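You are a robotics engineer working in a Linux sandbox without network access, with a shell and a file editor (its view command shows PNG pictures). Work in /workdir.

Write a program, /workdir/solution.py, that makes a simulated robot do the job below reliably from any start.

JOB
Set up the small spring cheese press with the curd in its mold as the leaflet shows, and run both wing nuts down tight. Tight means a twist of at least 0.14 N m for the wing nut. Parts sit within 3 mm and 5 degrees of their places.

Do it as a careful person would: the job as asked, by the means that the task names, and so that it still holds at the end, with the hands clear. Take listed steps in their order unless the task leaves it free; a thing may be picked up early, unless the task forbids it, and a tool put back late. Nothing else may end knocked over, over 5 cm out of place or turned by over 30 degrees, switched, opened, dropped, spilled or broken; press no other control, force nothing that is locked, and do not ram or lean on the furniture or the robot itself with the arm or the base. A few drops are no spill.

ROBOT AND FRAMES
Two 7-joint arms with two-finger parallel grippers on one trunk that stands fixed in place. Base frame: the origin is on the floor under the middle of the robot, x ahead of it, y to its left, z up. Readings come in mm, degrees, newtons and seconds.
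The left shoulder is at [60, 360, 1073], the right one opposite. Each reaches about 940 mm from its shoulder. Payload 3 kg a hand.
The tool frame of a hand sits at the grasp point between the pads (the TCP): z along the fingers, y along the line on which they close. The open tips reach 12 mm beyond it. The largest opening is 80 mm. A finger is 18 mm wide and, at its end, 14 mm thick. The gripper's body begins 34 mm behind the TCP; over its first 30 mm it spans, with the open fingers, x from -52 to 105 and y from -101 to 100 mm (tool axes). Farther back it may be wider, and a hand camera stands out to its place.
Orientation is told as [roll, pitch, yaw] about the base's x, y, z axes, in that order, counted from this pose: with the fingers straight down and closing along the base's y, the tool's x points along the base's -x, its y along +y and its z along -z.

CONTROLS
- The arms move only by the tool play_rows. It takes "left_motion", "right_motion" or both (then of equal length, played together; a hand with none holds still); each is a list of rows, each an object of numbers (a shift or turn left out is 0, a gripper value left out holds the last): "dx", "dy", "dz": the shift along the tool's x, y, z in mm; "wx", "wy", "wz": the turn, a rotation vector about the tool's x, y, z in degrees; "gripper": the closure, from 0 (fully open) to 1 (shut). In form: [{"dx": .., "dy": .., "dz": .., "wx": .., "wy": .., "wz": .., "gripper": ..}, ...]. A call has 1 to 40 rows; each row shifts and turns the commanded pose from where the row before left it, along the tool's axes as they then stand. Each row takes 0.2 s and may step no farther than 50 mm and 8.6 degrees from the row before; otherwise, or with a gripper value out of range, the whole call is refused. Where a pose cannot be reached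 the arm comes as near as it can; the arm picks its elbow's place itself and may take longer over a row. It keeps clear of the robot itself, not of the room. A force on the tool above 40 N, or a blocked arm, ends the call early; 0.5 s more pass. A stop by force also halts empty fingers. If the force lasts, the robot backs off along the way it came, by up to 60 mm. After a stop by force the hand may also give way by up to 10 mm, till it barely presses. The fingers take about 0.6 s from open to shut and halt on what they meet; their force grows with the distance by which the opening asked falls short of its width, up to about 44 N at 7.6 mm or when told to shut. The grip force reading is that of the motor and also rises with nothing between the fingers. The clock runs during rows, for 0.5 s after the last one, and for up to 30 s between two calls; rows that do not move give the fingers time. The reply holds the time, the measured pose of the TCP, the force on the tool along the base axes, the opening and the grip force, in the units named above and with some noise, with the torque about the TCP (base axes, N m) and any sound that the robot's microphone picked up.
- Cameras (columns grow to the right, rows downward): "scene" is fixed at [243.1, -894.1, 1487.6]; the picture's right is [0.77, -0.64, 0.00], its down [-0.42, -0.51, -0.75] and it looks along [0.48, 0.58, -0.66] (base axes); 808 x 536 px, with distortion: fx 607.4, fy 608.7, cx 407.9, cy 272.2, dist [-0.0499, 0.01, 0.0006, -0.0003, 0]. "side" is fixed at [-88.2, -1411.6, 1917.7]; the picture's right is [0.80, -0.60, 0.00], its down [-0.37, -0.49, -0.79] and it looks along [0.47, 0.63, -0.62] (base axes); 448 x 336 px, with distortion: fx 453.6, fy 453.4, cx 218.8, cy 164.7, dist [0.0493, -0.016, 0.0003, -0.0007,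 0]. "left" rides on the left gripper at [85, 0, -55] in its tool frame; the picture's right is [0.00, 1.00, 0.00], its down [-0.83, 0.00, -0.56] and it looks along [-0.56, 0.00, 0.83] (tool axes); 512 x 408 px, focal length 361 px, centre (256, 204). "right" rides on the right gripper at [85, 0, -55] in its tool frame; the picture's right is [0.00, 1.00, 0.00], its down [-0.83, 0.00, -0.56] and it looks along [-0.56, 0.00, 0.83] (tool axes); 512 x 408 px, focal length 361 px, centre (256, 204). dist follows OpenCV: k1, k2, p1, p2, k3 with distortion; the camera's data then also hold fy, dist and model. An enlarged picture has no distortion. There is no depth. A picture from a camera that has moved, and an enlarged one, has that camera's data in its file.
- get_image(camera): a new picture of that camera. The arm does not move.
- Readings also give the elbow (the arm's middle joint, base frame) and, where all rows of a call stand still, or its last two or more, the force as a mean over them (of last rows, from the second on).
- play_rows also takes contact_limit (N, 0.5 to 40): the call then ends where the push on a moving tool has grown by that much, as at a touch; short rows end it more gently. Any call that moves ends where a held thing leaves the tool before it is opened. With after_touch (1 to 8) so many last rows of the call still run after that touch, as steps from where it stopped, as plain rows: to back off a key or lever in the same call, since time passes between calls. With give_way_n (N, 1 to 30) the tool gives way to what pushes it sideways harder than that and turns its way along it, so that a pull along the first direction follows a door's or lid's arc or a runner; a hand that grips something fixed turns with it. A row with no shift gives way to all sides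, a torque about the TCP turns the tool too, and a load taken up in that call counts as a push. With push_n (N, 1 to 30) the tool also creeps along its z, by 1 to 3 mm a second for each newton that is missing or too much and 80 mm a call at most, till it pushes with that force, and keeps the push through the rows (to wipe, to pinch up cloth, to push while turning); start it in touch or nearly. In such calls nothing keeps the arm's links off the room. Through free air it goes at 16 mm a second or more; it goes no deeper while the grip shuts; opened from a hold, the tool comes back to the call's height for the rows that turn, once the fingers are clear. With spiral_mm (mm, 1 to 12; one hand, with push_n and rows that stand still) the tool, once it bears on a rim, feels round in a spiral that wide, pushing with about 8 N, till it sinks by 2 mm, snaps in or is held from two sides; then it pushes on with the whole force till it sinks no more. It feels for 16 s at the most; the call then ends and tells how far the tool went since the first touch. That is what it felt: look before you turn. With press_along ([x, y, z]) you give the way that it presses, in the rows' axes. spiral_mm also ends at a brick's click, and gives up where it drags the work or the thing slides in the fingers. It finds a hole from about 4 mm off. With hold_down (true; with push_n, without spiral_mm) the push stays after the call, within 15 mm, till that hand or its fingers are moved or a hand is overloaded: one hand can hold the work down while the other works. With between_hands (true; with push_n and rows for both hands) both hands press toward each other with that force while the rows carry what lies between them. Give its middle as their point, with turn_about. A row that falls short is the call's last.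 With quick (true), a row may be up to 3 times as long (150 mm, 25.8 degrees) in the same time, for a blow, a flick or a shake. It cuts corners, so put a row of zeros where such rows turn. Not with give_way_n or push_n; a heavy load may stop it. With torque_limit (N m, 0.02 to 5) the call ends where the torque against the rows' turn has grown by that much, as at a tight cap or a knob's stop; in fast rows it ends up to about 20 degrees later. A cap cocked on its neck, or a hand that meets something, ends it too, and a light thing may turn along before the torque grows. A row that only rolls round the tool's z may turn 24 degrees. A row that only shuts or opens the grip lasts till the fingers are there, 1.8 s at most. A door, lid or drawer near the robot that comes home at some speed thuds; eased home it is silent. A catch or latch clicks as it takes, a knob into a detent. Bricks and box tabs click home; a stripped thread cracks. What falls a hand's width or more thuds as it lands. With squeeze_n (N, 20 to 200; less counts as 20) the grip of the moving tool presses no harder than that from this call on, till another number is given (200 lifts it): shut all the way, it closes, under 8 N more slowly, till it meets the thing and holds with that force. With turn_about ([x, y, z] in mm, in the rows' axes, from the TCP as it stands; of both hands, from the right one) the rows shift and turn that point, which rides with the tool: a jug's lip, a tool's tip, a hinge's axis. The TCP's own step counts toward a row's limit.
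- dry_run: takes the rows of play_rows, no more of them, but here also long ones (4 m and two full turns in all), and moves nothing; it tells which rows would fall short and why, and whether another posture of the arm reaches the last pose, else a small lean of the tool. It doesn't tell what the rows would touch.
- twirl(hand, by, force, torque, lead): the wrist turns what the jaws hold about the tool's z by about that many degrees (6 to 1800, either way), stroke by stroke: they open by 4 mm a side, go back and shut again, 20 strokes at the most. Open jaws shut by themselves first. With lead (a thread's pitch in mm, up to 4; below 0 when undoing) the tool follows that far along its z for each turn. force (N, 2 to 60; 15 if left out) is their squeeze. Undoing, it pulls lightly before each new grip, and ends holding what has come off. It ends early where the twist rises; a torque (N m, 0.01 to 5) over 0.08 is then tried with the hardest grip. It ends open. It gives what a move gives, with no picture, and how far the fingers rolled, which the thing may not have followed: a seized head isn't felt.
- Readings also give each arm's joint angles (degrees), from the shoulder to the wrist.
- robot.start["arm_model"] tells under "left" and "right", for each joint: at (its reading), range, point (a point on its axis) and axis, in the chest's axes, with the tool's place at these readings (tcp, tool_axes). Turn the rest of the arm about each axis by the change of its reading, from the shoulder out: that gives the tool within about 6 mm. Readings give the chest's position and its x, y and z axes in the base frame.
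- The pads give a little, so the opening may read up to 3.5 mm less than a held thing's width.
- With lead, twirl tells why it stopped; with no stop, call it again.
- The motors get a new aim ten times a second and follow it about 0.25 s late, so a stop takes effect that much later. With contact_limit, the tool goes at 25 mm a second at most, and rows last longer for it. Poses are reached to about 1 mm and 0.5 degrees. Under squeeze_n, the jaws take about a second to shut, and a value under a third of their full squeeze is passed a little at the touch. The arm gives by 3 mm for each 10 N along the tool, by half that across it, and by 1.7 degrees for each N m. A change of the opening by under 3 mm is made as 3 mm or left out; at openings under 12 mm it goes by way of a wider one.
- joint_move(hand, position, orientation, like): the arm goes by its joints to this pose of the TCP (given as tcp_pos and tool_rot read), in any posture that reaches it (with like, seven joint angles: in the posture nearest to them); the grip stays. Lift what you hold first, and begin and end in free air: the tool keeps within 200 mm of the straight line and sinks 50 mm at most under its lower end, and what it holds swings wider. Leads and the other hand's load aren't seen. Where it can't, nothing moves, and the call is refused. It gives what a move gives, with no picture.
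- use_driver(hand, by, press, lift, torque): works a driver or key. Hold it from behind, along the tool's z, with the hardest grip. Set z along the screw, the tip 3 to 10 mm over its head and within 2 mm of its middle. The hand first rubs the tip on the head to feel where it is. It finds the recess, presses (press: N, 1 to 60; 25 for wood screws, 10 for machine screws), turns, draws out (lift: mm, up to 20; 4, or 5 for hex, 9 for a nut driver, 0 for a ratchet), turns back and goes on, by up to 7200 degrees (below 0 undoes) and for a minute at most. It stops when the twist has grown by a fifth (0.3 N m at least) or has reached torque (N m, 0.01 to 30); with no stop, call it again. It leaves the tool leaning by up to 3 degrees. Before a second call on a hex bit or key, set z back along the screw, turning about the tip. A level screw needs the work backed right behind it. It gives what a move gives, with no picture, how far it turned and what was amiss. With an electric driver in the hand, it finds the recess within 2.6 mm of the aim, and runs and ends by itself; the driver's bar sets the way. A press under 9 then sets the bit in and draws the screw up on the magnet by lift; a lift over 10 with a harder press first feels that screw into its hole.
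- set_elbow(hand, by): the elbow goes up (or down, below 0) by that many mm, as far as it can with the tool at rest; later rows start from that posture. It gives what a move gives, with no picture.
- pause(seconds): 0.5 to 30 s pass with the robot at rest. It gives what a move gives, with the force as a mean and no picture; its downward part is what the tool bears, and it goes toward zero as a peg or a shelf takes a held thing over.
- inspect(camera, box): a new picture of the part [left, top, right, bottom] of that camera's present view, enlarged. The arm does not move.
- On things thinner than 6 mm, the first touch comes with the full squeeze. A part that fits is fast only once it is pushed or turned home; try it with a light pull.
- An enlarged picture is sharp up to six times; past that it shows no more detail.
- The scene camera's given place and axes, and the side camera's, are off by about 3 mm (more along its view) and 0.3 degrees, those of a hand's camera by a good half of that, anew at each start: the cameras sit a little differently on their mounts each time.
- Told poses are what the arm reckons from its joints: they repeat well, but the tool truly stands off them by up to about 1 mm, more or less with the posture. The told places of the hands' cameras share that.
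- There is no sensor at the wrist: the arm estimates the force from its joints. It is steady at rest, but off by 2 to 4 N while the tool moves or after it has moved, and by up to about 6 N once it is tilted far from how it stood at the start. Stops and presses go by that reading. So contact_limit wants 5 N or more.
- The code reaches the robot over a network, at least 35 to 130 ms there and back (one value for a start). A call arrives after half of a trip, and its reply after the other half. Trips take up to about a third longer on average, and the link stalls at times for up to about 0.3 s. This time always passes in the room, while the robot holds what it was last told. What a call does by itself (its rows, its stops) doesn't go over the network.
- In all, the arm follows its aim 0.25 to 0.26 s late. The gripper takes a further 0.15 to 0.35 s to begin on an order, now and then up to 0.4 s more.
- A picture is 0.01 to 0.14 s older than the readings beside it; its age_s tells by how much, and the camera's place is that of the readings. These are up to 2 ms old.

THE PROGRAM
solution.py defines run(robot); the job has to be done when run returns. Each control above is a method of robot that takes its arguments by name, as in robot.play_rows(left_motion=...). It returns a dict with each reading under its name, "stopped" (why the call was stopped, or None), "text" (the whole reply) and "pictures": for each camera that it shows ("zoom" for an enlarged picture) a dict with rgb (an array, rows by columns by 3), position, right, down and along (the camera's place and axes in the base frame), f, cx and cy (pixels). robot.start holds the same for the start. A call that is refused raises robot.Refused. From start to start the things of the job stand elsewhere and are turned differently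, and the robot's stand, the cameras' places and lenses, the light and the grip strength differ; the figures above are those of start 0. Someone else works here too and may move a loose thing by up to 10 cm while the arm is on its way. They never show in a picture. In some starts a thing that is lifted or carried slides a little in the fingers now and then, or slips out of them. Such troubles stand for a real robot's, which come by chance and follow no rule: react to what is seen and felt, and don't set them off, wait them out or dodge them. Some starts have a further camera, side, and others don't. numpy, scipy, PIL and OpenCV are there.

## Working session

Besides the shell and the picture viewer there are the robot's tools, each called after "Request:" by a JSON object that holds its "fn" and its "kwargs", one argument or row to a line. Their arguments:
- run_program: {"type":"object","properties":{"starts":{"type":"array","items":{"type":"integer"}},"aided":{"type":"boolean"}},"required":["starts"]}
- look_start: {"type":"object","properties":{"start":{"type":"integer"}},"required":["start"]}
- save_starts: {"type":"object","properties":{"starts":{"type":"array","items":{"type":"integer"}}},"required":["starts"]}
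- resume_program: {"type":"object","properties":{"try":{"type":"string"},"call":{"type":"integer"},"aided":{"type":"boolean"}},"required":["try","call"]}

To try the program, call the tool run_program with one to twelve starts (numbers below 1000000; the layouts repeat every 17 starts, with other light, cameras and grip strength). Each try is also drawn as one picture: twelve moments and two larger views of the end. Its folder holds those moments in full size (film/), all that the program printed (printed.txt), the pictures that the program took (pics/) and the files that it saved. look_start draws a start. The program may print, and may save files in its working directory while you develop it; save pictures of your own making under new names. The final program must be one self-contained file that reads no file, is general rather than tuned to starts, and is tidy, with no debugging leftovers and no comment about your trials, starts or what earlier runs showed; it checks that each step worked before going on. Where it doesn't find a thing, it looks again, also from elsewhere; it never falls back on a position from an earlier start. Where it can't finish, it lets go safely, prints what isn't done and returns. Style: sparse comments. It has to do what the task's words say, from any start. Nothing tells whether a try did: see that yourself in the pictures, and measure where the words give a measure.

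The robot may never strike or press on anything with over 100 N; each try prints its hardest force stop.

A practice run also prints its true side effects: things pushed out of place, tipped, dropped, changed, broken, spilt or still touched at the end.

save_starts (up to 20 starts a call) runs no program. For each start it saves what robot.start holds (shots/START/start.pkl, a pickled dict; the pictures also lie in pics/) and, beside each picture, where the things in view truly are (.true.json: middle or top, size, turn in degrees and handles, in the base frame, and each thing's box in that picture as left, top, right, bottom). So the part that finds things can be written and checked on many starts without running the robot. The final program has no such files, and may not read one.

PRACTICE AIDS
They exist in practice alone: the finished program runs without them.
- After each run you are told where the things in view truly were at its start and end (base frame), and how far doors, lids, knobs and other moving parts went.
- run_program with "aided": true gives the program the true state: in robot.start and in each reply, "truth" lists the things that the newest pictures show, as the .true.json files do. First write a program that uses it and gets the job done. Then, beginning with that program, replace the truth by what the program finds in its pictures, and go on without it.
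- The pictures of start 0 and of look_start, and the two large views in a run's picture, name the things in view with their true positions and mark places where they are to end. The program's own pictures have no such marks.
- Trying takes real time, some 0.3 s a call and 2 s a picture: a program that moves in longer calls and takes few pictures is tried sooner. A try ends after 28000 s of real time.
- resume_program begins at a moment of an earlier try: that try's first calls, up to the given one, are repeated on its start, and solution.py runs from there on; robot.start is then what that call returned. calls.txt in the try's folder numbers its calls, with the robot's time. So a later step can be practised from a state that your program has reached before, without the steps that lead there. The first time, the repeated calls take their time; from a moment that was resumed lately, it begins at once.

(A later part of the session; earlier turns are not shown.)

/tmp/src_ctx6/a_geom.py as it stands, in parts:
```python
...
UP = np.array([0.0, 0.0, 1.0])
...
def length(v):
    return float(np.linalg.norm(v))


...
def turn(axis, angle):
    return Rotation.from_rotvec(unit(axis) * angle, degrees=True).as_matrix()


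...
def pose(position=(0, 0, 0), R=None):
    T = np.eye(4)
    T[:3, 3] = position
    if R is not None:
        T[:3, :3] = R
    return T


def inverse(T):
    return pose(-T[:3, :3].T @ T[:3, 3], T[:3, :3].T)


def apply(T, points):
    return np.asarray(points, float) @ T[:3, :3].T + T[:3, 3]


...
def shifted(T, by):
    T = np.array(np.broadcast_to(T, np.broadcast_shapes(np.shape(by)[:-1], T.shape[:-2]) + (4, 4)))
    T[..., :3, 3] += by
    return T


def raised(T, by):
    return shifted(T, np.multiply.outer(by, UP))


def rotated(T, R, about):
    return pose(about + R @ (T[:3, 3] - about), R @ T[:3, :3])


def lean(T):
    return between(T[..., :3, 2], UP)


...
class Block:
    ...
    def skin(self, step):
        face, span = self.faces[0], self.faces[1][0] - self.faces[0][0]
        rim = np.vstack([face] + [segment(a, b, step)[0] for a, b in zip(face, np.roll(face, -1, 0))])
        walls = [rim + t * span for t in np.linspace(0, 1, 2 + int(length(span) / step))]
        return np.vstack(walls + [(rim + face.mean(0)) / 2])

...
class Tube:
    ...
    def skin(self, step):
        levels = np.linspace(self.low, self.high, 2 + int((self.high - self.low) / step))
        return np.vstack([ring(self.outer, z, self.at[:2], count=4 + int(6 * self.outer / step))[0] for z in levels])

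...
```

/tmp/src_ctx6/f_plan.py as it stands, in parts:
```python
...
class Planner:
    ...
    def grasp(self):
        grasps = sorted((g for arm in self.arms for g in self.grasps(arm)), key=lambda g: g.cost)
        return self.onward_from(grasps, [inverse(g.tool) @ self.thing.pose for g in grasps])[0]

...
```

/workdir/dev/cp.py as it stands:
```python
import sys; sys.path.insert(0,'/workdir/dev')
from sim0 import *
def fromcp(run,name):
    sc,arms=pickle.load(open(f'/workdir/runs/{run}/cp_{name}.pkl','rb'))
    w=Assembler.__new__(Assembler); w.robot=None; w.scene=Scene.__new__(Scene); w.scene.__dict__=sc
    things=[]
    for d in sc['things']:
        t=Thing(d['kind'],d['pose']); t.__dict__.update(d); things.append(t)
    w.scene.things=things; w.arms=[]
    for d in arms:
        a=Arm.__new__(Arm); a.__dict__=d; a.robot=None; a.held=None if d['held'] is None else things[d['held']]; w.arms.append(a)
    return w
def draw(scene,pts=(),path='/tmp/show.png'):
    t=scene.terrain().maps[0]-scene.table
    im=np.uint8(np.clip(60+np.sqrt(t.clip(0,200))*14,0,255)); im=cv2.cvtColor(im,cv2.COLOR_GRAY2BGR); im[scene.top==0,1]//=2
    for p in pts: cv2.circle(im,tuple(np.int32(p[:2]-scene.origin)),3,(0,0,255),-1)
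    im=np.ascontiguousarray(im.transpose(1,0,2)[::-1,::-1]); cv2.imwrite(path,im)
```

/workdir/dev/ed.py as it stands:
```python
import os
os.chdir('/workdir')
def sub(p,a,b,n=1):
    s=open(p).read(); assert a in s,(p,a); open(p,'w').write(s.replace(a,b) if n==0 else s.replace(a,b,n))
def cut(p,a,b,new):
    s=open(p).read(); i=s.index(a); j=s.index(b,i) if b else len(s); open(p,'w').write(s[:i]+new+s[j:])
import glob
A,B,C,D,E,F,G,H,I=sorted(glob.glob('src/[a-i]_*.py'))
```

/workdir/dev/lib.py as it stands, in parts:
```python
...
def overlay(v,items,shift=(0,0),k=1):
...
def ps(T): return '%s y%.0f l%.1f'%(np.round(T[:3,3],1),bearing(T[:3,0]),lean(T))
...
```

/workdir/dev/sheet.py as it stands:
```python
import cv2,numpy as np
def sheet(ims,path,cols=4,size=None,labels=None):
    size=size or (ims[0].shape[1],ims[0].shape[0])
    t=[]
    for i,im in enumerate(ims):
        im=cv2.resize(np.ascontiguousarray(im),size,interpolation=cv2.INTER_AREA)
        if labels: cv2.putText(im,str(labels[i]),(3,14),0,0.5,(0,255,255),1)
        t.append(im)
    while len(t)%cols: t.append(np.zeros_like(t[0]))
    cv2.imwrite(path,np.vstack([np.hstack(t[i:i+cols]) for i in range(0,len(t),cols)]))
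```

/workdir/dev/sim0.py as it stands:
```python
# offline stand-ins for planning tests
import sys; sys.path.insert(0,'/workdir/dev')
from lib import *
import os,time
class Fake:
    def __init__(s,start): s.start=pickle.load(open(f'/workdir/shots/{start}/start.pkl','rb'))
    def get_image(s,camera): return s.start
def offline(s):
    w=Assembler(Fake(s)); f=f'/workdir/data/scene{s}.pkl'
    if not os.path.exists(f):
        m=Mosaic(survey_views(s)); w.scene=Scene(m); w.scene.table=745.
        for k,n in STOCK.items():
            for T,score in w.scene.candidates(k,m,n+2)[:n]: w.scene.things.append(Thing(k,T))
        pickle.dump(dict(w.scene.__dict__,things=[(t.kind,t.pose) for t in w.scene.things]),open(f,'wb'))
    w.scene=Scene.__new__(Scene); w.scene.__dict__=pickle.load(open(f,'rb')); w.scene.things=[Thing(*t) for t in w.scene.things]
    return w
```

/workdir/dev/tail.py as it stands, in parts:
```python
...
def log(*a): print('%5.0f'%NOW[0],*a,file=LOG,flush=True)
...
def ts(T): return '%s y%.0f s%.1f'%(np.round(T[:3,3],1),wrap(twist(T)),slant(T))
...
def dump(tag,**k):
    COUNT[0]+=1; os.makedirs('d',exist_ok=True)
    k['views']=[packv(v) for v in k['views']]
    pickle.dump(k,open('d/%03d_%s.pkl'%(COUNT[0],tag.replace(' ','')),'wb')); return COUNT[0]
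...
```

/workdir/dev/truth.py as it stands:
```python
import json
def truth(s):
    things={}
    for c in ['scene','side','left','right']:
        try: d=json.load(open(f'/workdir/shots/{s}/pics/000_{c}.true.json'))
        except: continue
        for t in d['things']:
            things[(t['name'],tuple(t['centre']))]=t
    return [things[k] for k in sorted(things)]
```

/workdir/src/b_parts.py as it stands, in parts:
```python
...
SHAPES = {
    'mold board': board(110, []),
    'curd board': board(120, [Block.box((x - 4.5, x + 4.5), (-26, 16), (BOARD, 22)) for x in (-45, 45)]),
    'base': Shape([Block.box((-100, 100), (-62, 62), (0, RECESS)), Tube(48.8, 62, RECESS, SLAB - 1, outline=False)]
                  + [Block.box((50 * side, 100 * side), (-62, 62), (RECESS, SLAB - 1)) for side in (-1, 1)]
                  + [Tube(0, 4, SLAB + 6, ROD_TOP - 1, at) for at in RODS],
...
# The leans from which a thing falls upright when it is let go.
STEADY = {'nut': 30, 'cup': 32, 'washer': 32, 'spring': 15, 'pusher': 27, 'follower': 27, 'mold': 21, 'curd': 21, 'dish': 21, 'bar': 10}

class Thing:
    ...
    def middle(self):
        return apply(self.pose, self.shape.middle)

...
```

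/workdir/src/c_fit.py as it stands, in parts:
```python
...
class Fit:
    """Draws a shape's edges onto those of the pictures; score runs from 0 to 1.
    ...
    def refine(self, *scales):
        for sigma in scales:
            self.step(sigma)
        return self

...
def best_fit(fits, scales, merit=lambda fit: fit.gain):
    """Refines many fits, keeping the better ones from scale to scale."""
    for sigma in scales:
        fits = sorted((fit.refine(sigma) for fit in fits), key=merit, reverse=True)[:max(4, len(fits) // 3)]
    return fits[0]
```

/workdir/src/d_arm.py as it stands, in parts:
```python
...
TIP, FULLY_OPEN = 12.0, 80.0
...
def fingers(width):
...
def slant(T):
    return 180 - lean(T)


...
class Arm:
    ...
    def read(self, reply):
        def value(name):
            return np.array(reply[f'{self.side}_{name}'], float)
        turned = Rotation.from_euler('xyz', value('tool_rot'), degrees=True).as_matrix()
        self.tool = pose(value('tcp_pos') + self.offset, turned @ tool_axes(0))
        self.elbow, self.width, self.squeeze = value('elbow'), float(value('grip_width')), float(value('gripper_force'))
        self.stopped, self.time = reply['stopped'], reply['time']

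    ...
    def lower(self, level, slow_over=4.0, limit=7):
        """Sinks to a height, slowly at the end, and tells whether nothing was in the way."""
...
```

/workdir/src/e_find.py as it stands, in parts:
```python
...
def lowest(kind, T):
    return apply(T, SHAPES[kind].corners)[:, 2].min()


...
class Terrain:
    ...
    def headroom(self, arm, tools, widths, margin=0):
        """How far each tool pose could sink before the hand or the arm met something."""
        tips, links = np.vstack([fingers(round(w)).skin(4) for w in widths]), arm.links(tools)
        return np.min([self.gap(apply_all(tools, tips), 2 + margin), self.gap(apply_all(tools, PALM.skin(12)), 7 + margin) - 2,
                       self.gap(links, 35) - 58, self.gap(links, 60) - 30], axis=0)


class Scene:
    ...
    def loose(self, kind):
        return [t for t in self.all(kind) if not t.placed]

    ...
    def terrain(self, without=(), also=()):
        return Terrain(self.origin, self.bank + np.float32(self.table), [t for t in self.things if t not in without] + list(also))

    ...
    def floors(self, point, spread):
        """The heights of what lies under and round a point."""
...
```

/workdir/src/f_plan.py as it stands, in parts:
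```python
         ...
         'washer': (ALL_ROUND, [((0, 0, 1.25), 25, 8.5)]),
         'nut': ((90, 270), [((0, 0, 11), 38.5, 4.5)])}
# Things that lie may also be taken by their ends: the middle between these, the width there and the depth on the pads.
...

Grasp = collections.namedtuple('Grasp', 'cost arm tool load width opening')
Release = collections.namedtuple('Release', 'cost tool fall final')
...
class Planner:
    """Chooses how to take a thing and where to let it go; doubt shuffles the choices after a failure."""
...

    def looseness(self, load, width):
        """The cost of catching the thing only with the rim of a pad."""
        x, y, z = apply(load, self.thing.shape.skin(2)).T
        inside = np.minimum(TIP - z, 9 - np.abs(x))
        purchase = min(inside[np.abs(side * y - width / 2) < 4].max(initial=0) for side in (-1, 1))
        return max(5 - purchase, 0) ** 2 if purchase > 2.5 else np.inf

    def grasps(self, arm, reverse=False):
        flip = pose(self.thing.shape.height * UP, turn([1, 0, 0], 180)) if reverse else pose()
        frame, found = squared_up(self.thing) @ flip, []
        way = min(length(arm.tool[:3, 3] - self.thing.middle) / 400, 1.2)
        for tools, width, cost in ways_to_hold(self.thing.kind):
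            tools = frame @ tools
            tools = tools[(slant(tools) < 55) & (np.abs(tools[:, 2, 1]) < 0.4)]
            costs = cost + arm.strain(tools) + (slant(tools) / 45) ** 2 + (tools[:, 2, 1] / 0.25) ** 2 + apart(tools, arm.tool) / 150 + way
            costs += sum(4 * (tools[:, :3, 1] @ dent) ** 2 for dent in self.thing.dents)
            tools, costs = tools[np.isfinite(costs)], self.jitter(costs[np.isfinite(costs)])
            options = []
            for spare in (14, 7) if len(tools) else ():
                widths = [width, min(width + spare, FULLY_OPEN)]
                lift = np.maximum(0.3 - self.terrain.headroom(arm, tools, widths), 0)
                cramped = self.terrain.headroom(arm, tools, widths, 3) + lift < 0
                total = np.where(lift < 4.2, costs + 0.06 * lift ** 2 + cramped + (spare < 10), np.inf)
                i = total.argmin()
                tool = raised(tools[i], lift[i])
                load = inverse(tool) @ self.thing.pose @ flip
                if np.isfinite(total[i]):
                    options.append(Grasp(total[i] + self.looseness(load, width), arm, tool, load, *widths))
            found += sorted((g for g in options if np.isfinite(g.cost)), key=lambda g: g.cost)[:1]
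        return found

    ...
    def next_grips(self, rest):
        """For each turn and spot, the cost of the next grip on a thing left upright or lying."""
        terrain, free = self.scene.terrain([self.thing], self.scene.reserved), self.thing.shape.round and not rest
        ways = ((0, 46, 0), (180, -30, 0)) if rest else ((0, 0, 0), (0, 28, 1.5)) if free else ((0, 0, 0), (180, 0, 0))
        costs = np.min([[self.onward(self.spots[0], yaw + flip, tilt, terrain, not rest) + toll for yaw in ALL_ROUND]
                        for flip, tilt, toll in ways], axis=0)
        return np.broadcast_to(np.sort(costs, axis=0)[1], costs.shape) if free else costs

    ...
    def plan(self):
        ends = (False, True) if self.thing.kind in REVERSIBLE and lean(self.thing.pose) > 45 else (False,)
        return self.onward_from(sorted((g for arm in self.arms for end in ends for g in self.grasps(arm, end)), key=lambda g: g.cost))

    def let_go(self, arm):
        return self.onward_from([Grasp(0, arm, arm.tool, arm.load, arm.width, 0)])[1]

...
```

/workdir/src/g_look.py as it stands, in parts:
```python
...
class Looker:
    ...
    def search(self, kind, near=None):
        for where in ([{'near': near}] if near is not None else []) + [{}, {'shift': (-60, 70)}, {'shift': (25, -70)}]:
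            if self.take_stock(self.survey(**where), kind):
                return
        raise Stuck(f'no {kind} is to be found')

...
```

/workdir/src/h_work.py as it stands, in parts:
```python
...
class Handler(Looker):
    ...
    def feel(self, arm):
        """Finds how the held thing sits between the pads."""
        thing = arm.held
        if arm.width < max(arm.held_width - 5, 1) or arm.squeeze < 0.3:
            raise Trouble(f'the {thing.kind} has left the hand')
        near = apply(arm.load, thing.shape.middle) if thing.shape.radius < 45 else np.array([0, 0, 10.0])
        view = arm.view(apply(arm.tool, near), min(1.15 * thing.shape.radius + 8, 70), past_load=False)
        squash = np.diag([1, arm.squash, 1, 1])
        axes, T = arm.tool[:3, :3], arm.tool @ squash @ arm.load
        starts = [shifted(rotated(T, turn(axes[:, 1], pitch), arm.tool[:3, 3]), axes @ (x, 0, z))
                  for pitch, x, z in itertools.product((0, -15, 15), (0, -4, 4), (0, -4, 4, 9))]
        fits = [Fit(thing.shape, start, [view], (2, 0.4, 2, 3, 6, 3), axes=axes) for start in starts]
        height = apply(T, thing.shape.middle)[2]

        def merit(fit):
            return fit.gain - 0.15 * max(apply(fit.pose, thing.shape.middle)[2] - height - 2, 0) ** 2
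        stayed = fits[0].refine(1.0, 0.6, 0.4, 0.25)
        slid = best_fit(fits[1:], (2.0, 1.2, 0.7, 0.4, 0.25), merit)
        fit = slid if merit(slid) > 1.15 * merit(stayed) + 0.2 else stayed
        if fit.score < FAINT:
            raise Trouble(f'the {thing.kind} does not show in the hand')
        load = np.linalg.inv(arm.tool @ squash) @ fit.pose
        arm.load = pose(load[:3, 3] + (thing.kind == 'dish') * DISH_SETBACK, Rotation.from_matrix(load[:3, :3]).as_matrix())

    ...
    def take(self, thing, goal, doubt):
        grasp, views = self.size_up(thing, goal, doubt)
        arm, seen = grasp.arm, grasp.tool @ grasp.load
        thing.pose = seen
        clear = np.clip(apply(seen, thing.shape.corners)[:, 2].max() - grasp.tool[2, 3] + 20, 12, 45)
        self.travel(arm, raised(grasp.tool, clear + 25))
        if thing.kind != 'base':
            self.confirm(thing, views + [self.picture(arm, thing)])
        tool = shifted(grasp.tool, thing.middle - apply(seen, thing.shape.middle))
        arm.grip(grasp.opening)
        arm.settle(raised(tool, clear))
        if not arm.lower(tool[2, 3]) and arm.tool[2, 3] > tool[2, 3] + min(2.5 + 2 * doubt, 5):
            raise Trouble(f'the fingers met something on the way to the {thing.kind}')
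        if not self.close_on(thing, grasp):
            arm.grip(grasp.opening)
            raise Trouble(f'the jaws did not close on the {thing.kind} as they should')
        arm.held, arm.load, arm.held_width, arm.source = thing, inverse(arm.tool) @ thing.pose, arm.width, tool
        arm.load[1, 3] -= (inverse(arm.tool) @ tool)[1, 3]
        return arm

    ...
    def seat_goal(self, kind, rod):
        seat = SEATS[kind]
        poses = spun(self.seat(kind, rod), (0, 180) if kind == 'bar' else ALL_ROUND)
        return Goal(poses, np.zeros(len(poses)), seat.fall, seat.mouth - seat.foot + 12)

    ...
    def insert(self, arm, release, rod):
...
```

```bash
cd /workdir; cat > /tmp/e1.py <<'X'
exec(open('/workdir/dev/ed.py').read())
sub(F,"'nut': ((90, 270), [((0, 0, 11), 38.5, 4.5)])}","'nut': ((90, 270), [((0, 0, z), 38.5, 5) for z in (12, 9)])}")
sub(F,"Grasp = collections.namedtuple('Grasp', 'cost arm tool load width opening')",
"# sink presses the fingertips onto the floor, for a thing that is too flat to be caught otherwise.\nGrasp = collections.namedtuple('Grasp', 'cost arm tool load width opening sink')")
cut(F,"    def looseness(self","    def grasps(self",'''    def purchase(self, load, width):
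        """How far inside their rims the pads catch the thing."""
        x, y, z = apply(load, self.thing.shape.skin(2)).T
        inside = np.minimum(TIP - z, 9 - np.abs(x))
        return min(inside[np.abs(side * y - width / 2) < 4].max(initial=0) for side in (-1, 1))

''')
cut(F,"                lift = np.maximum(0.3 - self.terrain.headroom(arm, tools, widths), 0)","            found += sorted(",'''                lift = np.maximum(-self.terrain.headroom(arm, tools, widths), 0)
                cramped = self.terrain.headroom(arm, tools, widths, 3) + lift < -0.3
                total = np.where(lift < 4.5, costs + 0.06 * lift ** 2 + cramped + (spare < 10), np.inf)
                i = total.argmin()
                tool = raised(tools[i], lift[i])
                load = inverse(tool) @ self.thing.pose @ flip
                purchase = self.purchase(load, width)
                low = apply(tool, fingers(round(width)).corners)[:, 2].min() < lowest(self.thing.kind, self.thing.pose) + 2
                if np.isfinite(total[i]) and purchase > 1.8:
                    cost = total[i] + 0.6 * max(5 - purchase, 0) ** 2
                    options.append(Grasp(cost, arm, tool, load, *widths, 1.5 * (low and lift[i] > 0 and purchase < 4.5)))
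''')
sub(F,"found += sorted((g for g in options if np.isfinite(g.cost)), key=lambda g: g.cost)[:1]","found += sorted(options, key=lambda g: g.cost)[:1]")
sub(F,"Grasp(0, arm, arm.tool, arm.load, arm.width, 0)","Grasp(0, arm, arm.tool, arm.load, arm.width, 0, 0)")
sub(F,"""        ways = ((0, 46, 0), (180, -30, 0)) if rest else ((0, 0, 0), (0, 28, 1.5)) if free else ((0, 0, 0), (180, 0, 0))
""","""        if rest:
            ways = [(0, 46, 0), (180, -30, 0)] if self.thing.shape.round else [(180, -16, 0)]
        else:
            ways = [(0, 0, 0), (0, 28, 1.5) if free else (180, 0, 0)]
""")
sub(H,"if not arm.lower(tool[2, 3]) and arm.tool[2, 3] > tool[2, 3] + min(2.5 + 2 * doubt, 5):","if not arm.lower(tool[2, 3] - grasp.sink) and arm.tool[2, 3] > tool[2, 3] + min(2.5 + 2 * doubt, 5):")
sub(B,"STEADY = {'nut': 30,","STEADY = {'nut': 34,")
X
python3 /tmp/e1.py
cat > dev/t8.py <<'X'
import sys; sys.path.insert(0,'/workdir/dev')
from cp import *
import time
w=fromcp(sys.argv[1],sys.argv[2])
nut=w.scene.loose('nut')[0]
p0=nut.middle.copy(); floor=w.scene.floors(p0,0)[0]
print('at',p0,'floor',floor)
for tilt,roll in ((90,19.5),(90,0),(124,0),(180,0)):
  for yaw in range(0,360,60 if roll else 120):
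    R=turn(UP,yaw)@turn([1,0,0],tilt)@turn(UP,roll)
    pos=np.r_[p0[:2],0]-R@nut.shape.middle; pos[2]=floor-(nut.shape.corners@R.T)[:,2].min()+float(sys.argv[3])
    nut.pose=pose(pos,R); t=time.time()
    g,r=Planner(w.scene,w.arms,nut,w.seat_goal('nut',0)).plan()
    pl=Planner(w.scene,w.arms,nut,None)
    print(tilt,roll,yaw,'none' if not g else '%s %.1f %s open %.0f sink %.1f pur %.1f -> %.1f %s fall %.1f lean %.0f'%(g.arm.side,g.cost,ts(g.tool),g.opening,g.sink,pl.purchase(g.load,g.width),r.cost,ts(r.tool),r.fall,lean(r.tool@g.load)),'%.1fs'%(time.time()-t))
X
python3 dev/t8.py 030_start50 washer1 0
```

```text
at [ 649.76 -494.17  765.51] floor 757.8387655736401
90 19.5 0 right 3.1 [ 649.8 -496.7  771.2] y90 s10.0 open 52 sink 1.5 pur 3.3 -> 3.7 [ 667.6 -494.6  776.1] y-75 s48.0 fall 0.0 lean 32 3.5s
90 19.5 60 right 3.5 [ 652.  -495.5  771.2] y150 s10.0 open 52 sink 1.5 pur 3.3 -> 3.7 [ 667.6 -494.6  776.1] y-75 s48.0 fall 0.0 lean 32 3.2s
90 19.5 120 right 4.6 [ 653.4 -492.1  772.7] y30 s30.0 open 52 sink 1.5 pur 3.0 -> 2.6 [ 668.8 -495.1  777.9] y120 s32.0 fall 0.0 lean 28 2.3s
90 19.5 180 right 4.6 [ 649.8 -490.   772.7] y90 s30.0 open 52 sink 1.5 pur 3.0 -> 2.6 [ 668.8 -495.1  777.9] y120 s32.0 fall 0.0 lean 28 2.8s
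90 19.5 240 right 4.2 [ 647.5 -492.9  771.2] y-30 s10.0 open 52 sink 1.5 pur 3.3 -> 3.7 [ 667.6 -494.6  776.1] y-75 s48.0 fall 0.0 lean 32 2.3s
90 19.5 300 right 3.1 [ 647.5 -495.5  771.2] y30 s10.0 open 52 sink 1.5 pur 3.3 -> 3.7 [ 666.9 -489.   776.1] y90 s48.0 fall 0.0 lean 32 2.6s
90 0 0 right 2.1 [ 649.8 -498.4  772.7] y90 s30.0 open 52 sink 0.0 pur 7.4 -> 2.4 [ 668.1 -496.4  776.9] y-75 s40.0 fall 0.0 lean 20 4.0s
90 0 120 right 2.3 [ 653.7 -491.9  772.8] y30 s34.0 open 52 sink 0.0 pur 7.3 -> 2.3 [ 666.9 -496.1  777.7] y90 s32.0 fall 0.0 lean 24 2.8s
90 0 240 right 3.2 [ 646.1 -492.1  772.7] y-30 s30.0 open 52 sink 0.0 pur 7.4 -> 2.4 [ 666.9 -496.6  776.9] y-90 s40.0 fall 0.0 lean 20 2.8s
124 0 0 right 1.7 [ 649.8 -496.6  771.4] y90 s12.0 open 52 sink 0.0 pur 7.8 -> 1.2 [ 666.7 -491.1  773. ] y105 s16.0 fall 0.0 lean 96 7.4s
124 0 120 right 1.6 [ 651.9 -493.   771.4] y30 s12.0 open 52 sink 0.0 pur 7.8 -> 1.2 [ 679.2 -492.4  773. ] y120 s16.0 fall 0.0 lean 96 3.2s
124 0 240 right 1.7 [ 648.2 -493.3  770.4] y-30 s4.0 open 52 sink 0.0 pur 8.2 -> 1.6 [ 667.3 -491.1  771.8] y60 s24.0 fall 1.4 lean 96 6.5s
180 0 0 right 2.5 [ 649.8 -497.4  773.3] y90 s40.0 open 52 sink 0.0 pur 8.5 -> 2.7 [ 666.9 -487.3  770.5] y90 s40.0 fall 3.1 lean 100 5.0s
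180 0 120 right 2.7 [ 652.8 -492.4  773. ] y30 s44.0 open 52 sink 0.0 pur 8.5 -> 2.5 [ 680.8 -495.2  770.9] y120 s32.0 fall 2.6 lean 104 3.6s
180 0 240 right 3.1 [ 652.8 -495.9  773. ] y-30 s44.0 open 52 sink 0.0 pur 8.5 -> 2.5 [ 680.8 -495.2  770.9] y120 s32.0 fall 2.6 lean 104 3.8s
```

```bash
cd /workdir; for r in 030_start46; do echo "#### $r"; awk '/== bar/{f=1} f' runs/$r/log.txt | grep -v "no reach\|elbow\|  plan" | cut -c1-200 | head -26; done; echo; awk '/== spring0/{f=1} f' runs/030_start39/log.txt | grep -v "no reach\|elbow\|  plan" | cut -c1-170 | head -40
```

```text
#### 030_start46
  586 == bar
  592   guide #56 rod 0.68 [ 638.2 -152.9  905.3] y-12 l0.1 moved [0.6  0.07 0.26] 
  596   guide #57 rod 0.67 [ 785.2 -184.4  905.8] y-12 l0.3 moved [1.02 0.48 0.76] 
  601   recognise #58 bar 0.55 [ 760.  -423.7  769.6] y-91 l0.7 mid [ 759.9 -423.7  776.1] moved [-0.5 -1.  -2.1]
  603   confirm moved [ 0.16  0.73 -1.73]
  605     grip 46.0 r [ 760.6 -424.   829.1] y90 s0.8 err [ 0.6 -0.3  1.1] F [0.1, -0.7, 0.4] M 0.01 w 45.9 0.1 q [-7, 44, 2, 90, -2, 45, -93] 
  610     lowered True 0.6 over the level F [ 0.7 -0.1  0. ]
  612     grip 0.0 r [ 760.7 -423.1  781.5] y90 s0.6 err [ 0.6 -0.5  1.2] F [0.8, 0.0, 0.1] M 0.08 w 31.5 33.4 q [-7, 49, 2, 88, -3, 41, -92] 
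  614   feel #60 bar 0.69 shift [ 0.01 -0.01  0.09] turn [-0.3  0.   0. ] w 31.5 33.1
  617     STOP r [ 737.8 -365.5  799.4] y126 s0.7 err [  26.  -196.8 -131.8] F [-0.4, -1.0, 1.1] M -0.08 w 0.0 25.8 q [-9, 44, 10, 96, -11, 39, -119] ['stopped in row 11 (right hand): the held thing l
  617 TROUBLE stopped in row 11 (right hand): the held thing left the tool; the commanded pose is now the measured one
  622     grip 40.5 r [ 737.8 -365.3  799.5] y126 s0.7 err [0.  0.2 0.1] F [-0.2, -0.9, 1.0] M -0.05 w 40.0 0.0 q [-9, 44, 10, 96, -11, 40, -119] 
  623 SEARCH bar [ 737.83 -365.16  758.25]
  644   guide #61 rod 0.69 [ 638.2 -152.9  905.3] y-12 l0.1 moved [-0.12  0.03 -0.16] 
  647   guide #62 rod 0.69 [ 785.  -184.3  905.3] y-12 l0.2 moved [-0.05  0.01 -0.19] 
  652   recognise #63 bar 0.59 [ 752.7 -377.4  768.4] y-65 l0.2 mid [ 752.7 -377.4  774.9] moved [ 0.6 -0.7 -0.1]
  654   confirm moved [-0.08  0.22 -0.39]
  656     grip 46.0 r [ 759.5 -390.4  826. ] y116 s0.2 err [ 0.5  0.5 -0.7] F [0.2, -0.8, 1.4] M -0.07 w 46.0 0.1 q [6, 44, -10, 89, 10, 46, -123] 
  661     lowered True 0.3 over the level F [-0.3  0.2  0.7]
  663     grip 0.0 r [ 759.6 -390.8  781.4] y115 s0.1 err [0.9 0.1 0.1] F [-0.3, 0.3, 0.7] M 0.08 w 31.5 32.9 q [6, 49, -10, 88, 11, 43, -124] 
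  664   feel #65 bar 0.66 shift [ 0.12 -0.01 -0.06] turn [-0.3 -0.  -0.1] w 31.5 32.7
  671   feel #66 bar 0.55 shift [ 1.11 -0.02  0.06] turn [0.8 0.1 0. ] w 31.5 32.8
  674     lowered True -0.0 over the level F [1.4 0.1 1.1]
  677     STOP r [ 725.5 -171.7  888.7] y168 s0.7 err [ 0.1 -0.2 25.5] F [-0.2, 0.3, 1.7] M 0.04 w 31.5 33.4 q [16, 36, 0, 92, 0, 51, -152] ["stopped in row 9 (right hand): the force on the tool chang
  677     lowered False 25.5 over the level F [-0.2  0.3  1.7]
  678     grip 40.5 r [ 725.5 -171.7  888.7] y168 s0.7 err [ 0.1 -0.2  0.1] F [0.1, 0.3, 1.4] M 0.04 w 40.5 0.0 q [16, 36, 0, 92, 0, 51, -152] 

  720 == spring0
  724   guide #71 rod 0.69 [ 638.1 -148.9  905.2] y-10 l0.2 moved [ 0.24 -0.06  0.07] 
  729   recognise #72 spring 0.44 [663.  137.7 757.2] y-0 l0.2 mid [662.9 137.6 771.2] moved [-0.5 -1.3  1. ]
  732   confirm moved [-0.07  0.05  0.15]
  735     grip 30.6 r [662.2 137.4 827.4] y-0 s8.3 err [ 0.  -0.3 -1.8] F [-1.4, -0.1, -0.7] M 0.0 w 30.6 0.0 q [35, 57, 8, 68, -15, 49, 49] 
  740     lowered True -0.5 over the level F [-1.5 -2.9  1.3]
  741     grip 0.0 r [661.6 137.6 781.9] y0 s7.8 err [-0.2 -0.5 -1.7] F [-1.4, -2.1, 1.2] M 0.2 w 15.1 18.2 q [35, 62, 7, 65, -15, 46, 48] 
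  742   feel #74 spring 0.63 shift [-3.95  0.11  4.02] turn [ 0.6  0.2 -0.1] w 15.1 17.3
  750   feel #75 spring 0.61 shift [ 0.07  0.   -0.07] turn [ 0.3  0.  -0. ] w 15.1 17.9
  756     lowered True 0.1 over the level F [-1.5 -1.3  0.5]
  757     STOP r [ 633.3 -149.   929.1] y5 s7.9 err [-0.2  0.3 34.1] F [-2.0, -1.8, 0.7] M 0.15 w 15.1 17.7 q [8, 18, 12, 119, -9, 35, 22] ["stopped in row 2 (right hand)
  757     lowered False 35.5 over the level F [-2.  -1.8  0.7]
  757 TROUBLE the spring does not go in
  761   feel #76 spring 0.55 shift [ 0.04 -0.06 -0.08] turn [-0.2 -0.2  0. ] w 15.1 18.2
  768   guide #77 rod 0.62 [ 638.  -148.7  905.3] y-10 l0.2 moved [-0.09  0.19  0.16] HELD
  770   feel #78 spring 0.60 shift [ 0.09 -0.05 -0.13] turn [-0.2  0.1  0. ] w 15.1 17.8
  776     lowered True 0.1 over the level F [-0.8 -2.8  0.7]
  777     STOP r [ 633.1 -149.6  929. ] y5 s7.8 err [ 0.2 -0.1 34.3] F [-1.6, -2.1, 0.0] M -0.09 w 15.1 17.1 q [8, 18, 11, 119, -9, 35, 21] ["stopped in row 2 (right hand
  777     lowered False 35.5 over the level F [-1.6 -2.1  0. ]
  777 TROUBLE the spring does not go in
  781   feel #79 spring 0.62 shift [-0.41  0.06  0.16] turn [ 0.8 -0.5 -0.1] w 15.1 17.6
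  786   guide #80 rod 0.69 [ 637.8 -148.9  905.5] y-10 l0.2 moved [-0.2  -0.19  0.17] HELD
  788   feel #81 spring 0.57 shift [ 0.18  0.07 -0.05] turn [-0.2  0.4  0. ] w 15.1 18.1
  794     lowered True -0.2 over the level F [-2.3 -1.9  1.6]
  795     STOP r [ 631.7 -149.5  929.1] y5 s7.9 err [-0.3  0.1 34.1] F [-2.6, -3.0, 1.3] M 0.16 w 15.1 18.0 q [9, 17, 11, 120, -8, 35, 21] ["stopped in row 3 (right hand)
  795     lowered False 35.3 over the level F [-2.6 -3.   1.3]
  795 TROUBLE the spring does not go in
  799   feel #82 spring 0.59 shift [ 0.15 -0.04 -0.17] turn [-0.4 -0.2  0.1] w 15.1 17.5
  805   guide #83 rod 0.70 [ 637.9 -148.6  905.4] y-10 l0.2 moved [ 0.1   0.32 -0.11] HELD
  806   feel #84 spring 0.60 shift [-0.17 -0.    0.29] turn [ 0.   0.9 -0. ] w 15.1 18.2
  812     lowered True -0.0 over the level F [-1.5 -1.1  1.3]
  814     STOP r [ 633.5 -145.1  929.2] y-40 s8.3 err [-0.4 -0.2 34.5] F [-0.8, -0.9, 0.0] M 0.08 w 15.1 18.0 q [18, 19, 3, 116, -12, 40, 70] ["stopped in row 3 (right ha
  814     lowered False 35.5 over the level F [-0.8 -0.9  0. ]
  814 TROUBLE the spring does not go in
  817   feel #85 spring 0.60 shift [ 0.09 -0.08 -0.21] turn [ 0.4 -0.5 -0.1] w 15.1 18.0
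  823   guide #86 rod 0.71 [ 637.9 -148.7  905.3] y-10 l0.2 moved [-0.02 -0.13 -0.12] HELD
  825   feel #87 spring 0.61 shift [-0.29 -0.01  0.27] turn [-0.1  0.4  0. ] w 15.1 17.6
  831     lowered True 0.0 over the level F [-0.4 -1.8  1.1]
  832     STOP r [ 632.2 -149.1  928.6] y5 s8.7 err [ 0.7  0.2 33.3] F [-0.5, -2.0, 0.8] M 0.25 w 15.1 17.7 q [8, 17, 11, 120, -9, 33, 22] ["stopped in row 2 (right hand)
  832     lowered False 34.9 over the level F [-0.5 -2.   0.8]
```

```bash
cd /workdir; cat > dev/t9.py <<'X'
import sys; sys.path.insert(0,'/workdir/dev')
from lib import *
import re
# all logged in-hand fits that moved by more than 1.5 mm
for path in sorted(glob.glob('runs/02[6-9]_*/log.txt')+glob.glob('runs/03*/log.txt')):
    for l in open(path):
        m=re.search(r'feel #(\d+) (\w+) (\S+) shift \[(.*?)\] turn \[(.*?)\]',l)
        if m:
            s=np.array(m[4].split(),float); t=np.array(m[5].split(),float)
            if (length(s)>2.2 and m[2] not in('dish','curd')) or length(t)>6:
                f=glob.glob(path[:-7]+'d/%03d_*'%int(m[1]))
                if not f: continue
                d=pickle.load(open(f[0],'rb')); p=apply(d['tool'],[0,0,5.]); q=apply(inverse(d['before']),p); mv=apply(d['pose'],q)-p
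                print(path[5:-8],m[1],m[2],m[3],'shift',s,'turn',t,'slant %.0f'%slant(d['tool']),'world h %.1f v %.1f'%(length(mv[:2]),mv[2]))
X
python3 dev/t9.py
```

```text
028_start44 9 nut 0.74 shift [ 1.22  0.27 -2.18] turn [ 0.3 10.8  2.1] slant 0 world h 1.4 v 2.0
028_start44 50 curd 0.60 shift [-0.09  0.02 -2.47] turn [ 1.1 -6.   0.3] slant 5 world h 0.9 v 2.4
028_start44 57 follower 0.85 shift [ 0.24 -0.02  2.55] turn [0.2 6.7 0.1] slant 52 world h 0.8 v -1.6
028_start44 95 spring 0.62 shift [ 1.42  0.38 -1.68] turn [ 0.5 -8.4 -0.3] slant 32 world h 3.0 v 0.6
028_start45 88 spring 0.42 shift [ 2.26 -0.05 -5.24] turn [  1.5 -15.   -0. ] slant 2 world h 2.6 v 5.2
029_start48 46 pusher 0.67 shift [-8.26 -0.09  8.25] turn [0.  0.6 0.1] slant 48 world h 0.5 v -11.6
029_start49 76 spring 0.57 shift [ 0.8   0.01 -2.84] turn [-0.2 -1.9  0.5] slant 25 world h 0.3 v 3.1
030_start34 38 curd 0.52 shift [-0.71  0.02 -3.52] turn [-0.2 -6.5  0.4] slant 5 world h 0.2 v 3.4
030_start34 107 washer 0.45 shift [ 0.2   0.02 -0.25] turn [ 0.2 -7.8 -0. ] slant 20 world h 1.0 v -0.0
030_start39 74 spring 0.63 shift [-3.95  0.11  4.02] turn [ 0.6  0.2 -0.1] slant 8 world h 4.5 v -3.4
030_start41 50 pusher 0.70 shift [3.25 0.37 0.87] turn [0.1 0.3 0.1] slant 32 world h 3.2 v 1.0
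030_start46 36 curd 0.50 shift [-0.44 -0.   -2.47] turn [ 1.2 -6.4  0.1] slant 9 world h 0.8 v 2.5
030_start47 110 nut 0.63 shift [-0.47  0.05 -0.23] turn [ 0.1 -8.2  1. ] slant 0 world h 0.3 v 0.2
030_start47 115 nut 0.65 shift [-1.39  0.2   0.19] turn [ 0.1 -8.8  1. ] slant 0 world h 1.2 v -0.2
030_start47 120 nut 0.62 shift [ 1.64  0.26 -1.52] turn [  0.6 -10.1   2.3] slant 0 world h 2.1 v 1.5
030_start47 130 nut 0.62 shift [-0.95  0.08  0.16] turn [ 1.1 -7.7 -0.4] slant 0 world h 0.8 v -0.1
030_start47 135 nut 0.65 shift [-1.71  0.1  -0.01] turn [ -0.2 -11.9   0.2] slant 4 world h 1.2 v 0.1
030_start47 140 nut 0.63 shift [-1.68  0.2   0.05] turn [  0.1 -18.3  -0.3] slant 8 world h 1.3 v -0.0
030_start47 165 nut 0.64 shift [-5.31  0.13  3.26] turn [  0.6 -14.    0.5] slant 4 world h 5.0 v -3.2
030_start47 175 nut 0.73 shift [-5.93  0.14  3.79] turn [  1.  -12.5   0.8] slant 4 world h 6.0 v -3.4
030_start47 185 nut 0.61 shift [-5.34 -0.28  2.95] turn [ -0.4 -12.4  -1.1] slant 4 world h 5.2 v -2.6
030_start47 195 nut 0.62 shift [ 1.31 -0.06 -1.21] turn [-1.1 -7.9 -0.3] slant 0 world h 1.4 v 1.3
030_start47 200 nut 0.67 shift [ 1.45 -0.52 -0.22] turn [-3.5 -8.5 -3.8] slant 8 world h 2.2 v 0.2
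030_start47 205 nut 0.67 shift [-5.58 -0.24  3.98] turn [ -1.1 -10.5  -2.3] slant 4 world h 5.5 v -3.6
030_start47 221 nut 0.60 shift [-0.6   0.06  0.28] turn [-0.3 -6.8  0.4] slant 4 world h 0.6 v -0.3
030_start47 271 nut 0.76 shift [-0.43 -0.09 -0.41] turn [-0.8  8.  -1. ] slant 0 world h 0.4 v 0.4
```

```bash
cd /workdir; cat > dev/t10.py <<'X'
import sys; sys.path.insert(0,'/workdir/dev')
from lib import *
ims=[]
for run,n in (('030_start39',74),('028_start45',88),('028_start44',95),('030_start41',50),('029_start48',46),('030_start47',165)):
    d=load(glob.glob('runs/%s/d/%03d_*'%(run,n))[0]); sh=SHAPES[d['kind']]; T=d['before']; tool=d['tool']; axes=tool[:3,:3]
    starts=[shifted(rotated(T,turn(axes[:,1],p),tool[:3,3]),axes@(x,0,z)) for p,x,z in itertools.product((0,-15,15),(0,-4,4),(0,-4,4,9))]
    fits=[Fit(sh,s,d['views'],(2,0.4,2,3,6,3),axes=axes) for s in starts]
    st=fits[0].refine(1.0,0.6,0.4,0.25)
    h=apply(T,sh.middle)[2]
    sl=best_fit(fits[1:],(2.0,1.2,0.7,0.4,0.25),lambda f:f.gain-0.15*max(apply(f.pose,sh.middle)[2]-h-2,0)**2)
    print(run,n,d['kind'],'stayed %.2f %.2f'%(st.score,st.gain),axes.T@(apply(st.pose,sh.middle)-apply(T,sh.middle)),'swell %.3f'%st.moved[6],'slid %.2f %.2f'%(sl.score,sl.gain),axes.T@(apply(sl.pose,sh.middle)-apply(T,sh.middle)),'swell %.3f'%sl.moved[6])
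    if d['kind']=='spring': ims+=[cv2.resize(overlay(d['views'][0],[(sh,f.pose)]),(400,320)) for f in (st,sl)]
cv2.imwrite('/tmp/show.png',np.vstack([np.hstack(ims[0::2]),np.hstack(ims[1::2])]))
X
python3 dev/t10.py
```

```text
030_start39 74 spring stayed 0.55 2.92 [ 0.06 -0.24 -0.17] swell -0.000 slid 0.63 3.79 [-3.95  0.11  4.02] swell 0.000
028_start45 88 spring stayed 0.36 1.20 [-0.48  0.15 -0.3 ] swell -0.002 slid 0.44 1.78 [-4.28 -0.06 -1.76] swell -0.003
028_start44 95 spring stayed 0.51 1.96 [-0.23  0.01  0.01] swell -0.002 slid 0.62 3.02 [ 1.42  0.38 -1.68] swell -0.013
030_start41 50 pusher stayed 0.53 3.00 [0.22 0.13 0.81] swell -0.006 slid 0.70 5.38 [3.25 0.37 0.87] swell -0.008
029_start48 46 pusher stayed 0.31 0.80 [-2.12 -0.04  0.61] swell -0.021 slid 0.67 3.82 [-8.26 -0.09  8.25] swell -0.033
030_start47 165 nut stayed 0.46 2.14 [-0.02  0.02 -0.15] swell 0.000 slid 0.64 3.51 [-5.31  0.13  3.26] swell 0.005
```

View /tmp/show.png

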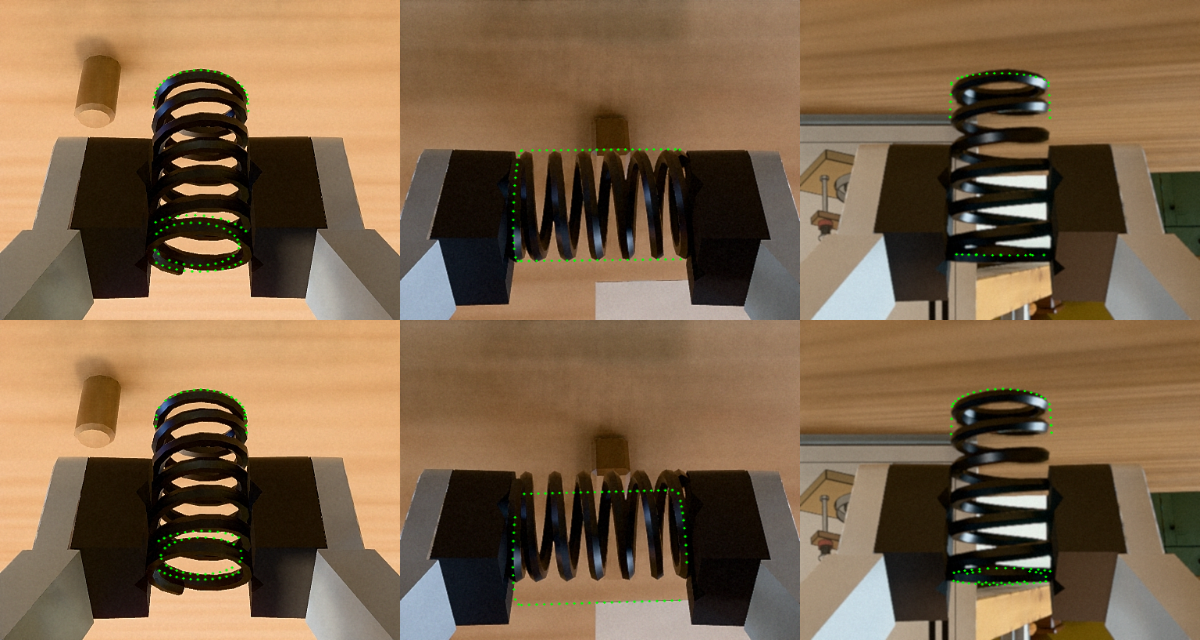

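```bash
cd /workdir; cat > /tmp/e2.py <<'X'
exec(open('/workdir/dev/ed.py').read())
sub(H,"""        height = apply(T, thing.shape.middle)[2]

        def merit(fit):
            return fit.gain - 0.15 * max(apply(fit.pose, thing.shape.middle)[2] - height - 2, 0) ** 2
""","""        marks = np.array([apply(T, thing.shape.middle), apply(arm.tool, [0, 0, 5])])

        def merit(fit):
            middle, pinch = apply(fit.pose @ np.linalg.inv(T), marks) - marks
            return fit.gain - 0.15 * (max(middle[2] - 2, 0) ** 2 + max(length(pinch[:2]) - 1.5, 0) ** 2)
""")
X
python3 /tmp/e2.py
cat > dev/t11.py <<'X'
import sys; sys.path.insert(0,'/workdir/dev')
from lib import *
import re
cases=[]
for path in sorted(glob.glob('runs/02[89]_*/log.txt')+glob.glob('runs/03*/log.txt')):
    step=None
    for l in open(path):
        m=re.search(r'== (\w+)',l)
        if m: step=m[1]
        m=re.search(r'guide #(\d+) rod (\S+)',l)
        if m:
            f=glob.glob(path[:-7]+'d/%03d_*'%int(m[1]))
            if f: cases.append((path[5:-8],step,int(m[1]),f[0]))
import collections
for step in ('dish','bar','cup','spring','washer','nut'):
    rows=[]
    for run,st,n,f in cases:
        if st.startswith(step):
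            d=pickle.load(open(f,'rb')); rows.append((d['score'],length((d['pose']-d['before'])[:2,3]),(d['pose']-d['before'])[2,3],run,n))
    s=np.array([r[:3] for r in rows])
    print(step,len(rows),'score',np.percentile(s[:,0],[0,10,50]),'moved',np.percentile(s[:,1],[50,90,100]),'z',np.percentile(s[:,2],[0,50,100]))
    if step in('washer','nut'): print('   ',[(r[3][1:3]+'_'+r[3][9:],r[4],round(r[0],2),round(r[1],1)) for r in rows if r[1]>1.5 or r[0]<0.38])
pickle.dump(cases,open('/tmp/cases.pkl','wb'))
X
python3 dev/t11.py
```

```text
dish 36 score [0.49 0.58 0.66] moved [1.26 3.05 6.02] z [-1.09  0.03  2.29]
bar 34 score [0.47 0.52 0.63] moved [1.51 2.61 3.91] z [-1.18  0.15  0.77]
cup 24 score [0.46 0.61 0.67] moved [0.41 0.94 1.68] z [-1.09  0.    1.09]
spring 30 score [0.42 0.61 0.68] moved [0.34 1.32 2.2 ] z [-1.39 -0.04  0.87]
washer 31 score [0.29 0.34 0.55] moved [0.42 6.55 8.96] z [-1.17 -0.06  1.01]
    [('29_62', 114, 0.62, 1.5), ('29_62', 118, 0.59, 1.7), ('29_62', 121, 0.6, 1.6), ('30_34', 102, 0.35, 5.7), ('30_34', 108, 0.47, 5.6), ('30_34', 111, 0.34, 6.5), ('30_34', 114, 0.29, 9.0), ('30_34', 117, 0.35, 6.8), ('30_34', 120, 0.34, 3.9), ('30_34', 123, 0.33, 8.3), ('30_34', 126, 0.54, 1.8)]
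nut 13 score [0.44 0.45 0.51] moved [0.66 2.42 2.83] z [-0.51  0.1   0.71]
    [('28_44', 118, 0.56, 2.6), ('28_44', 129, 0.57, 2.8), ('29_62', 128, 0.47, 1.8)]
```

```bash
cd /workdir; cat > dev/t12.py <<'X'
import sys; sys.path.insert(0,'/workdir/dev')
from lib import *
ims=[]
for run,n in (('030_start34',102),('030_start34',114),('029_start62',114),('028_start44',118)):
    d=load(glob.glob('runs/%s/d/%03d_*'%(run,n))[0]); sh=SHAPES['rod']
    ims.append(np.vstack([cv2.resize(overlay(v,[(sh,d['pose'])]),(384,306)) for v in d['views']]))
    print(ps(d['before']),ps(d['pose']))
cv2.imwrite('/tmp/show.png',np.hstack(ims))
X
python3 dev/t12.py
```

```text
[ 820.4 -131.6  905.5] y-97 l0.0 [ 814.8 -133.1  904.4] y-97 l0.3
[ 825.4 -135.5  905.2] y-97 l0.0 [ 818.2 -130.   905.1] y-97 l0.1
[ 783.9 -159.2  904.8] y-15 l0.0 [ 782.5 -158.5  904.5] y-15 l0.2
[ 630.5 -149.6  904.4] y-17 l0.0 [ 627.9 -149.9  904.4] y-17 l0.0
```

View /tmp/show.png

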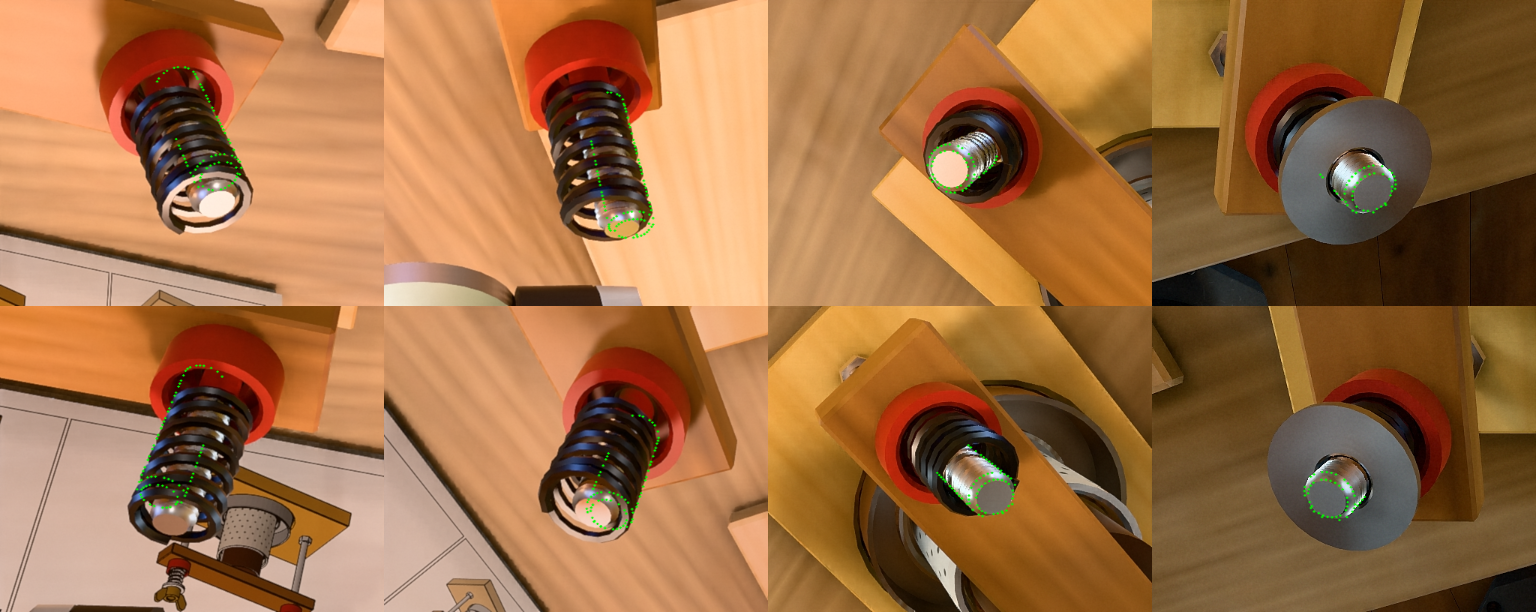

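```bash
cd /workdir; grep -h "seatfit.*spring\|seated.*spring" runs/030_start34/log.txt; awk '/== spring0/{f=1} /== washer0/{f=0} f' runs/030_start34/log.txt | grep "lowered\|feel\|guide\|grip 2" | cut -c1-150; ls runs/030_start34; grep -h "seatfit.*spring" runs/02[89]*/log.txt runs/030*/log.txt | awk '{print $5,$9,$10,$11}' | tr '\n' ';'
```

```text
  924   seatfit #94 spring 0.24 [ 822.1 -131.8  868.2] y-7 l0.9
  924   seated True spring [0. 0. 0.] lean 0.0
  973   seatfit #101 spring 0.39 [ 802.2 -280.4  866.2] y-7 l0.0
  973   seated True spring [0. 0. 0.] lean 0.0
  884   guide #89 rod 0.67 [ 820.1 -131.6  905.7] y-97 l0.1 moved [-0.23 -0.02  0.19] 
  898     lowered True -0.4 over the level F [-1.1  1.5  0.9]
  901   feel #92 spring 0.65 shift [ 0.67  0.15 -0.87] turn [-0.5  1.5  0.2] w 16.1 19.0
  909   feel #93 spring 0.54 shift [0.32 0.04 0.1 ] turn [-0.2  2.2  0.1] w 16.1 19.4
  914     lowered True -0.5 over the level F [ 0.5 -0.4  0.4]
  917     lowered False 9.1 over the level F [ 0.7  0.1 -0.1]
  918     grip 25.1 r [ 819.3 -132.6  900. ] y24 s27.4 err [ 1.8 -0.9 -2.1] F [0.6, 0.3, -0.5] M -0.06 w 25.1 0.1 q [22, 44, -6, 87, 18, 21, -20] 
  930   guide #96 rod 0.67 [ 803.  -280.6  905.5] y-97 l0.1 moved [ 0.26 -0.02 -0.14] 
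  945     lowered True 0.0 over the level F [ 0.7  0.8 -0.8]
  948   feel #99 spring 0.58 shift [-1.41  0.14  0.45] turn [ 0.3 -1.2 -0. ] w 15.6 19.0
  957   feel #100 spring 0.54 shift [-0.22 -0.08  0.35] turn [ 0.5  0.6 -0. ] w 15.6 18.9
  962     lowered True -0.0 over the level F [0.  0.4 0. ]
  965     lowered True 0.7 over the level F [0.3 1.  1.1]
  966     grip 24.6 r [ 801.7 -281.1  892.8] y8 s4.3 err [0.3 0.1 0.3] F [-0.1, 1.5, 1.2] M 0.06 w 24.6 0.1 q [18, 45, -17, 79, 17, 53, -11] 
calls.txt
cp_bar.pkl
cp_base.pkl
cp_cup0.pkl
cp_cup1.pkl
cp_curd.pkl
cp_dish.pkl
cp_follower.pkl
cp_look.pkl
cp_mold.pkl
cp_pusher.pkl
cp_spring0.pkl
cp_spring1.pkl
cp_washer0.pkl
d
film
film.png
log.txt
pics
printed.txt
solution.py
0.35 865. ] y-2;0.41 867. ] y-2;0.21 866.9] y13 l1.3;0.38 866.6] y-2 l0.9;0.32 864. ] y-2;0.37 y7 l0.5 ;0.35 865.6] y7 l1.3;0.33 865.4] y-3 l2.1;0.23 867.5] y162 l0.6;0.41 867.1] y132 l0.6;0.40 864.9] y0 l0.7;0.32 867.3] y0 l0.1;0.24 868.2] y-7 l0.9;0.39 866.2] y-7 l0.0;0.33 y4 l0.6 ;0.35 865.3] y4 l0.2;0.35 864.4] y-6 l0.4;0.38 865.6] y-6 l0.4;0.36 866.5] y8 l0.2;0.37 865.6] y-7 l0.2;
```

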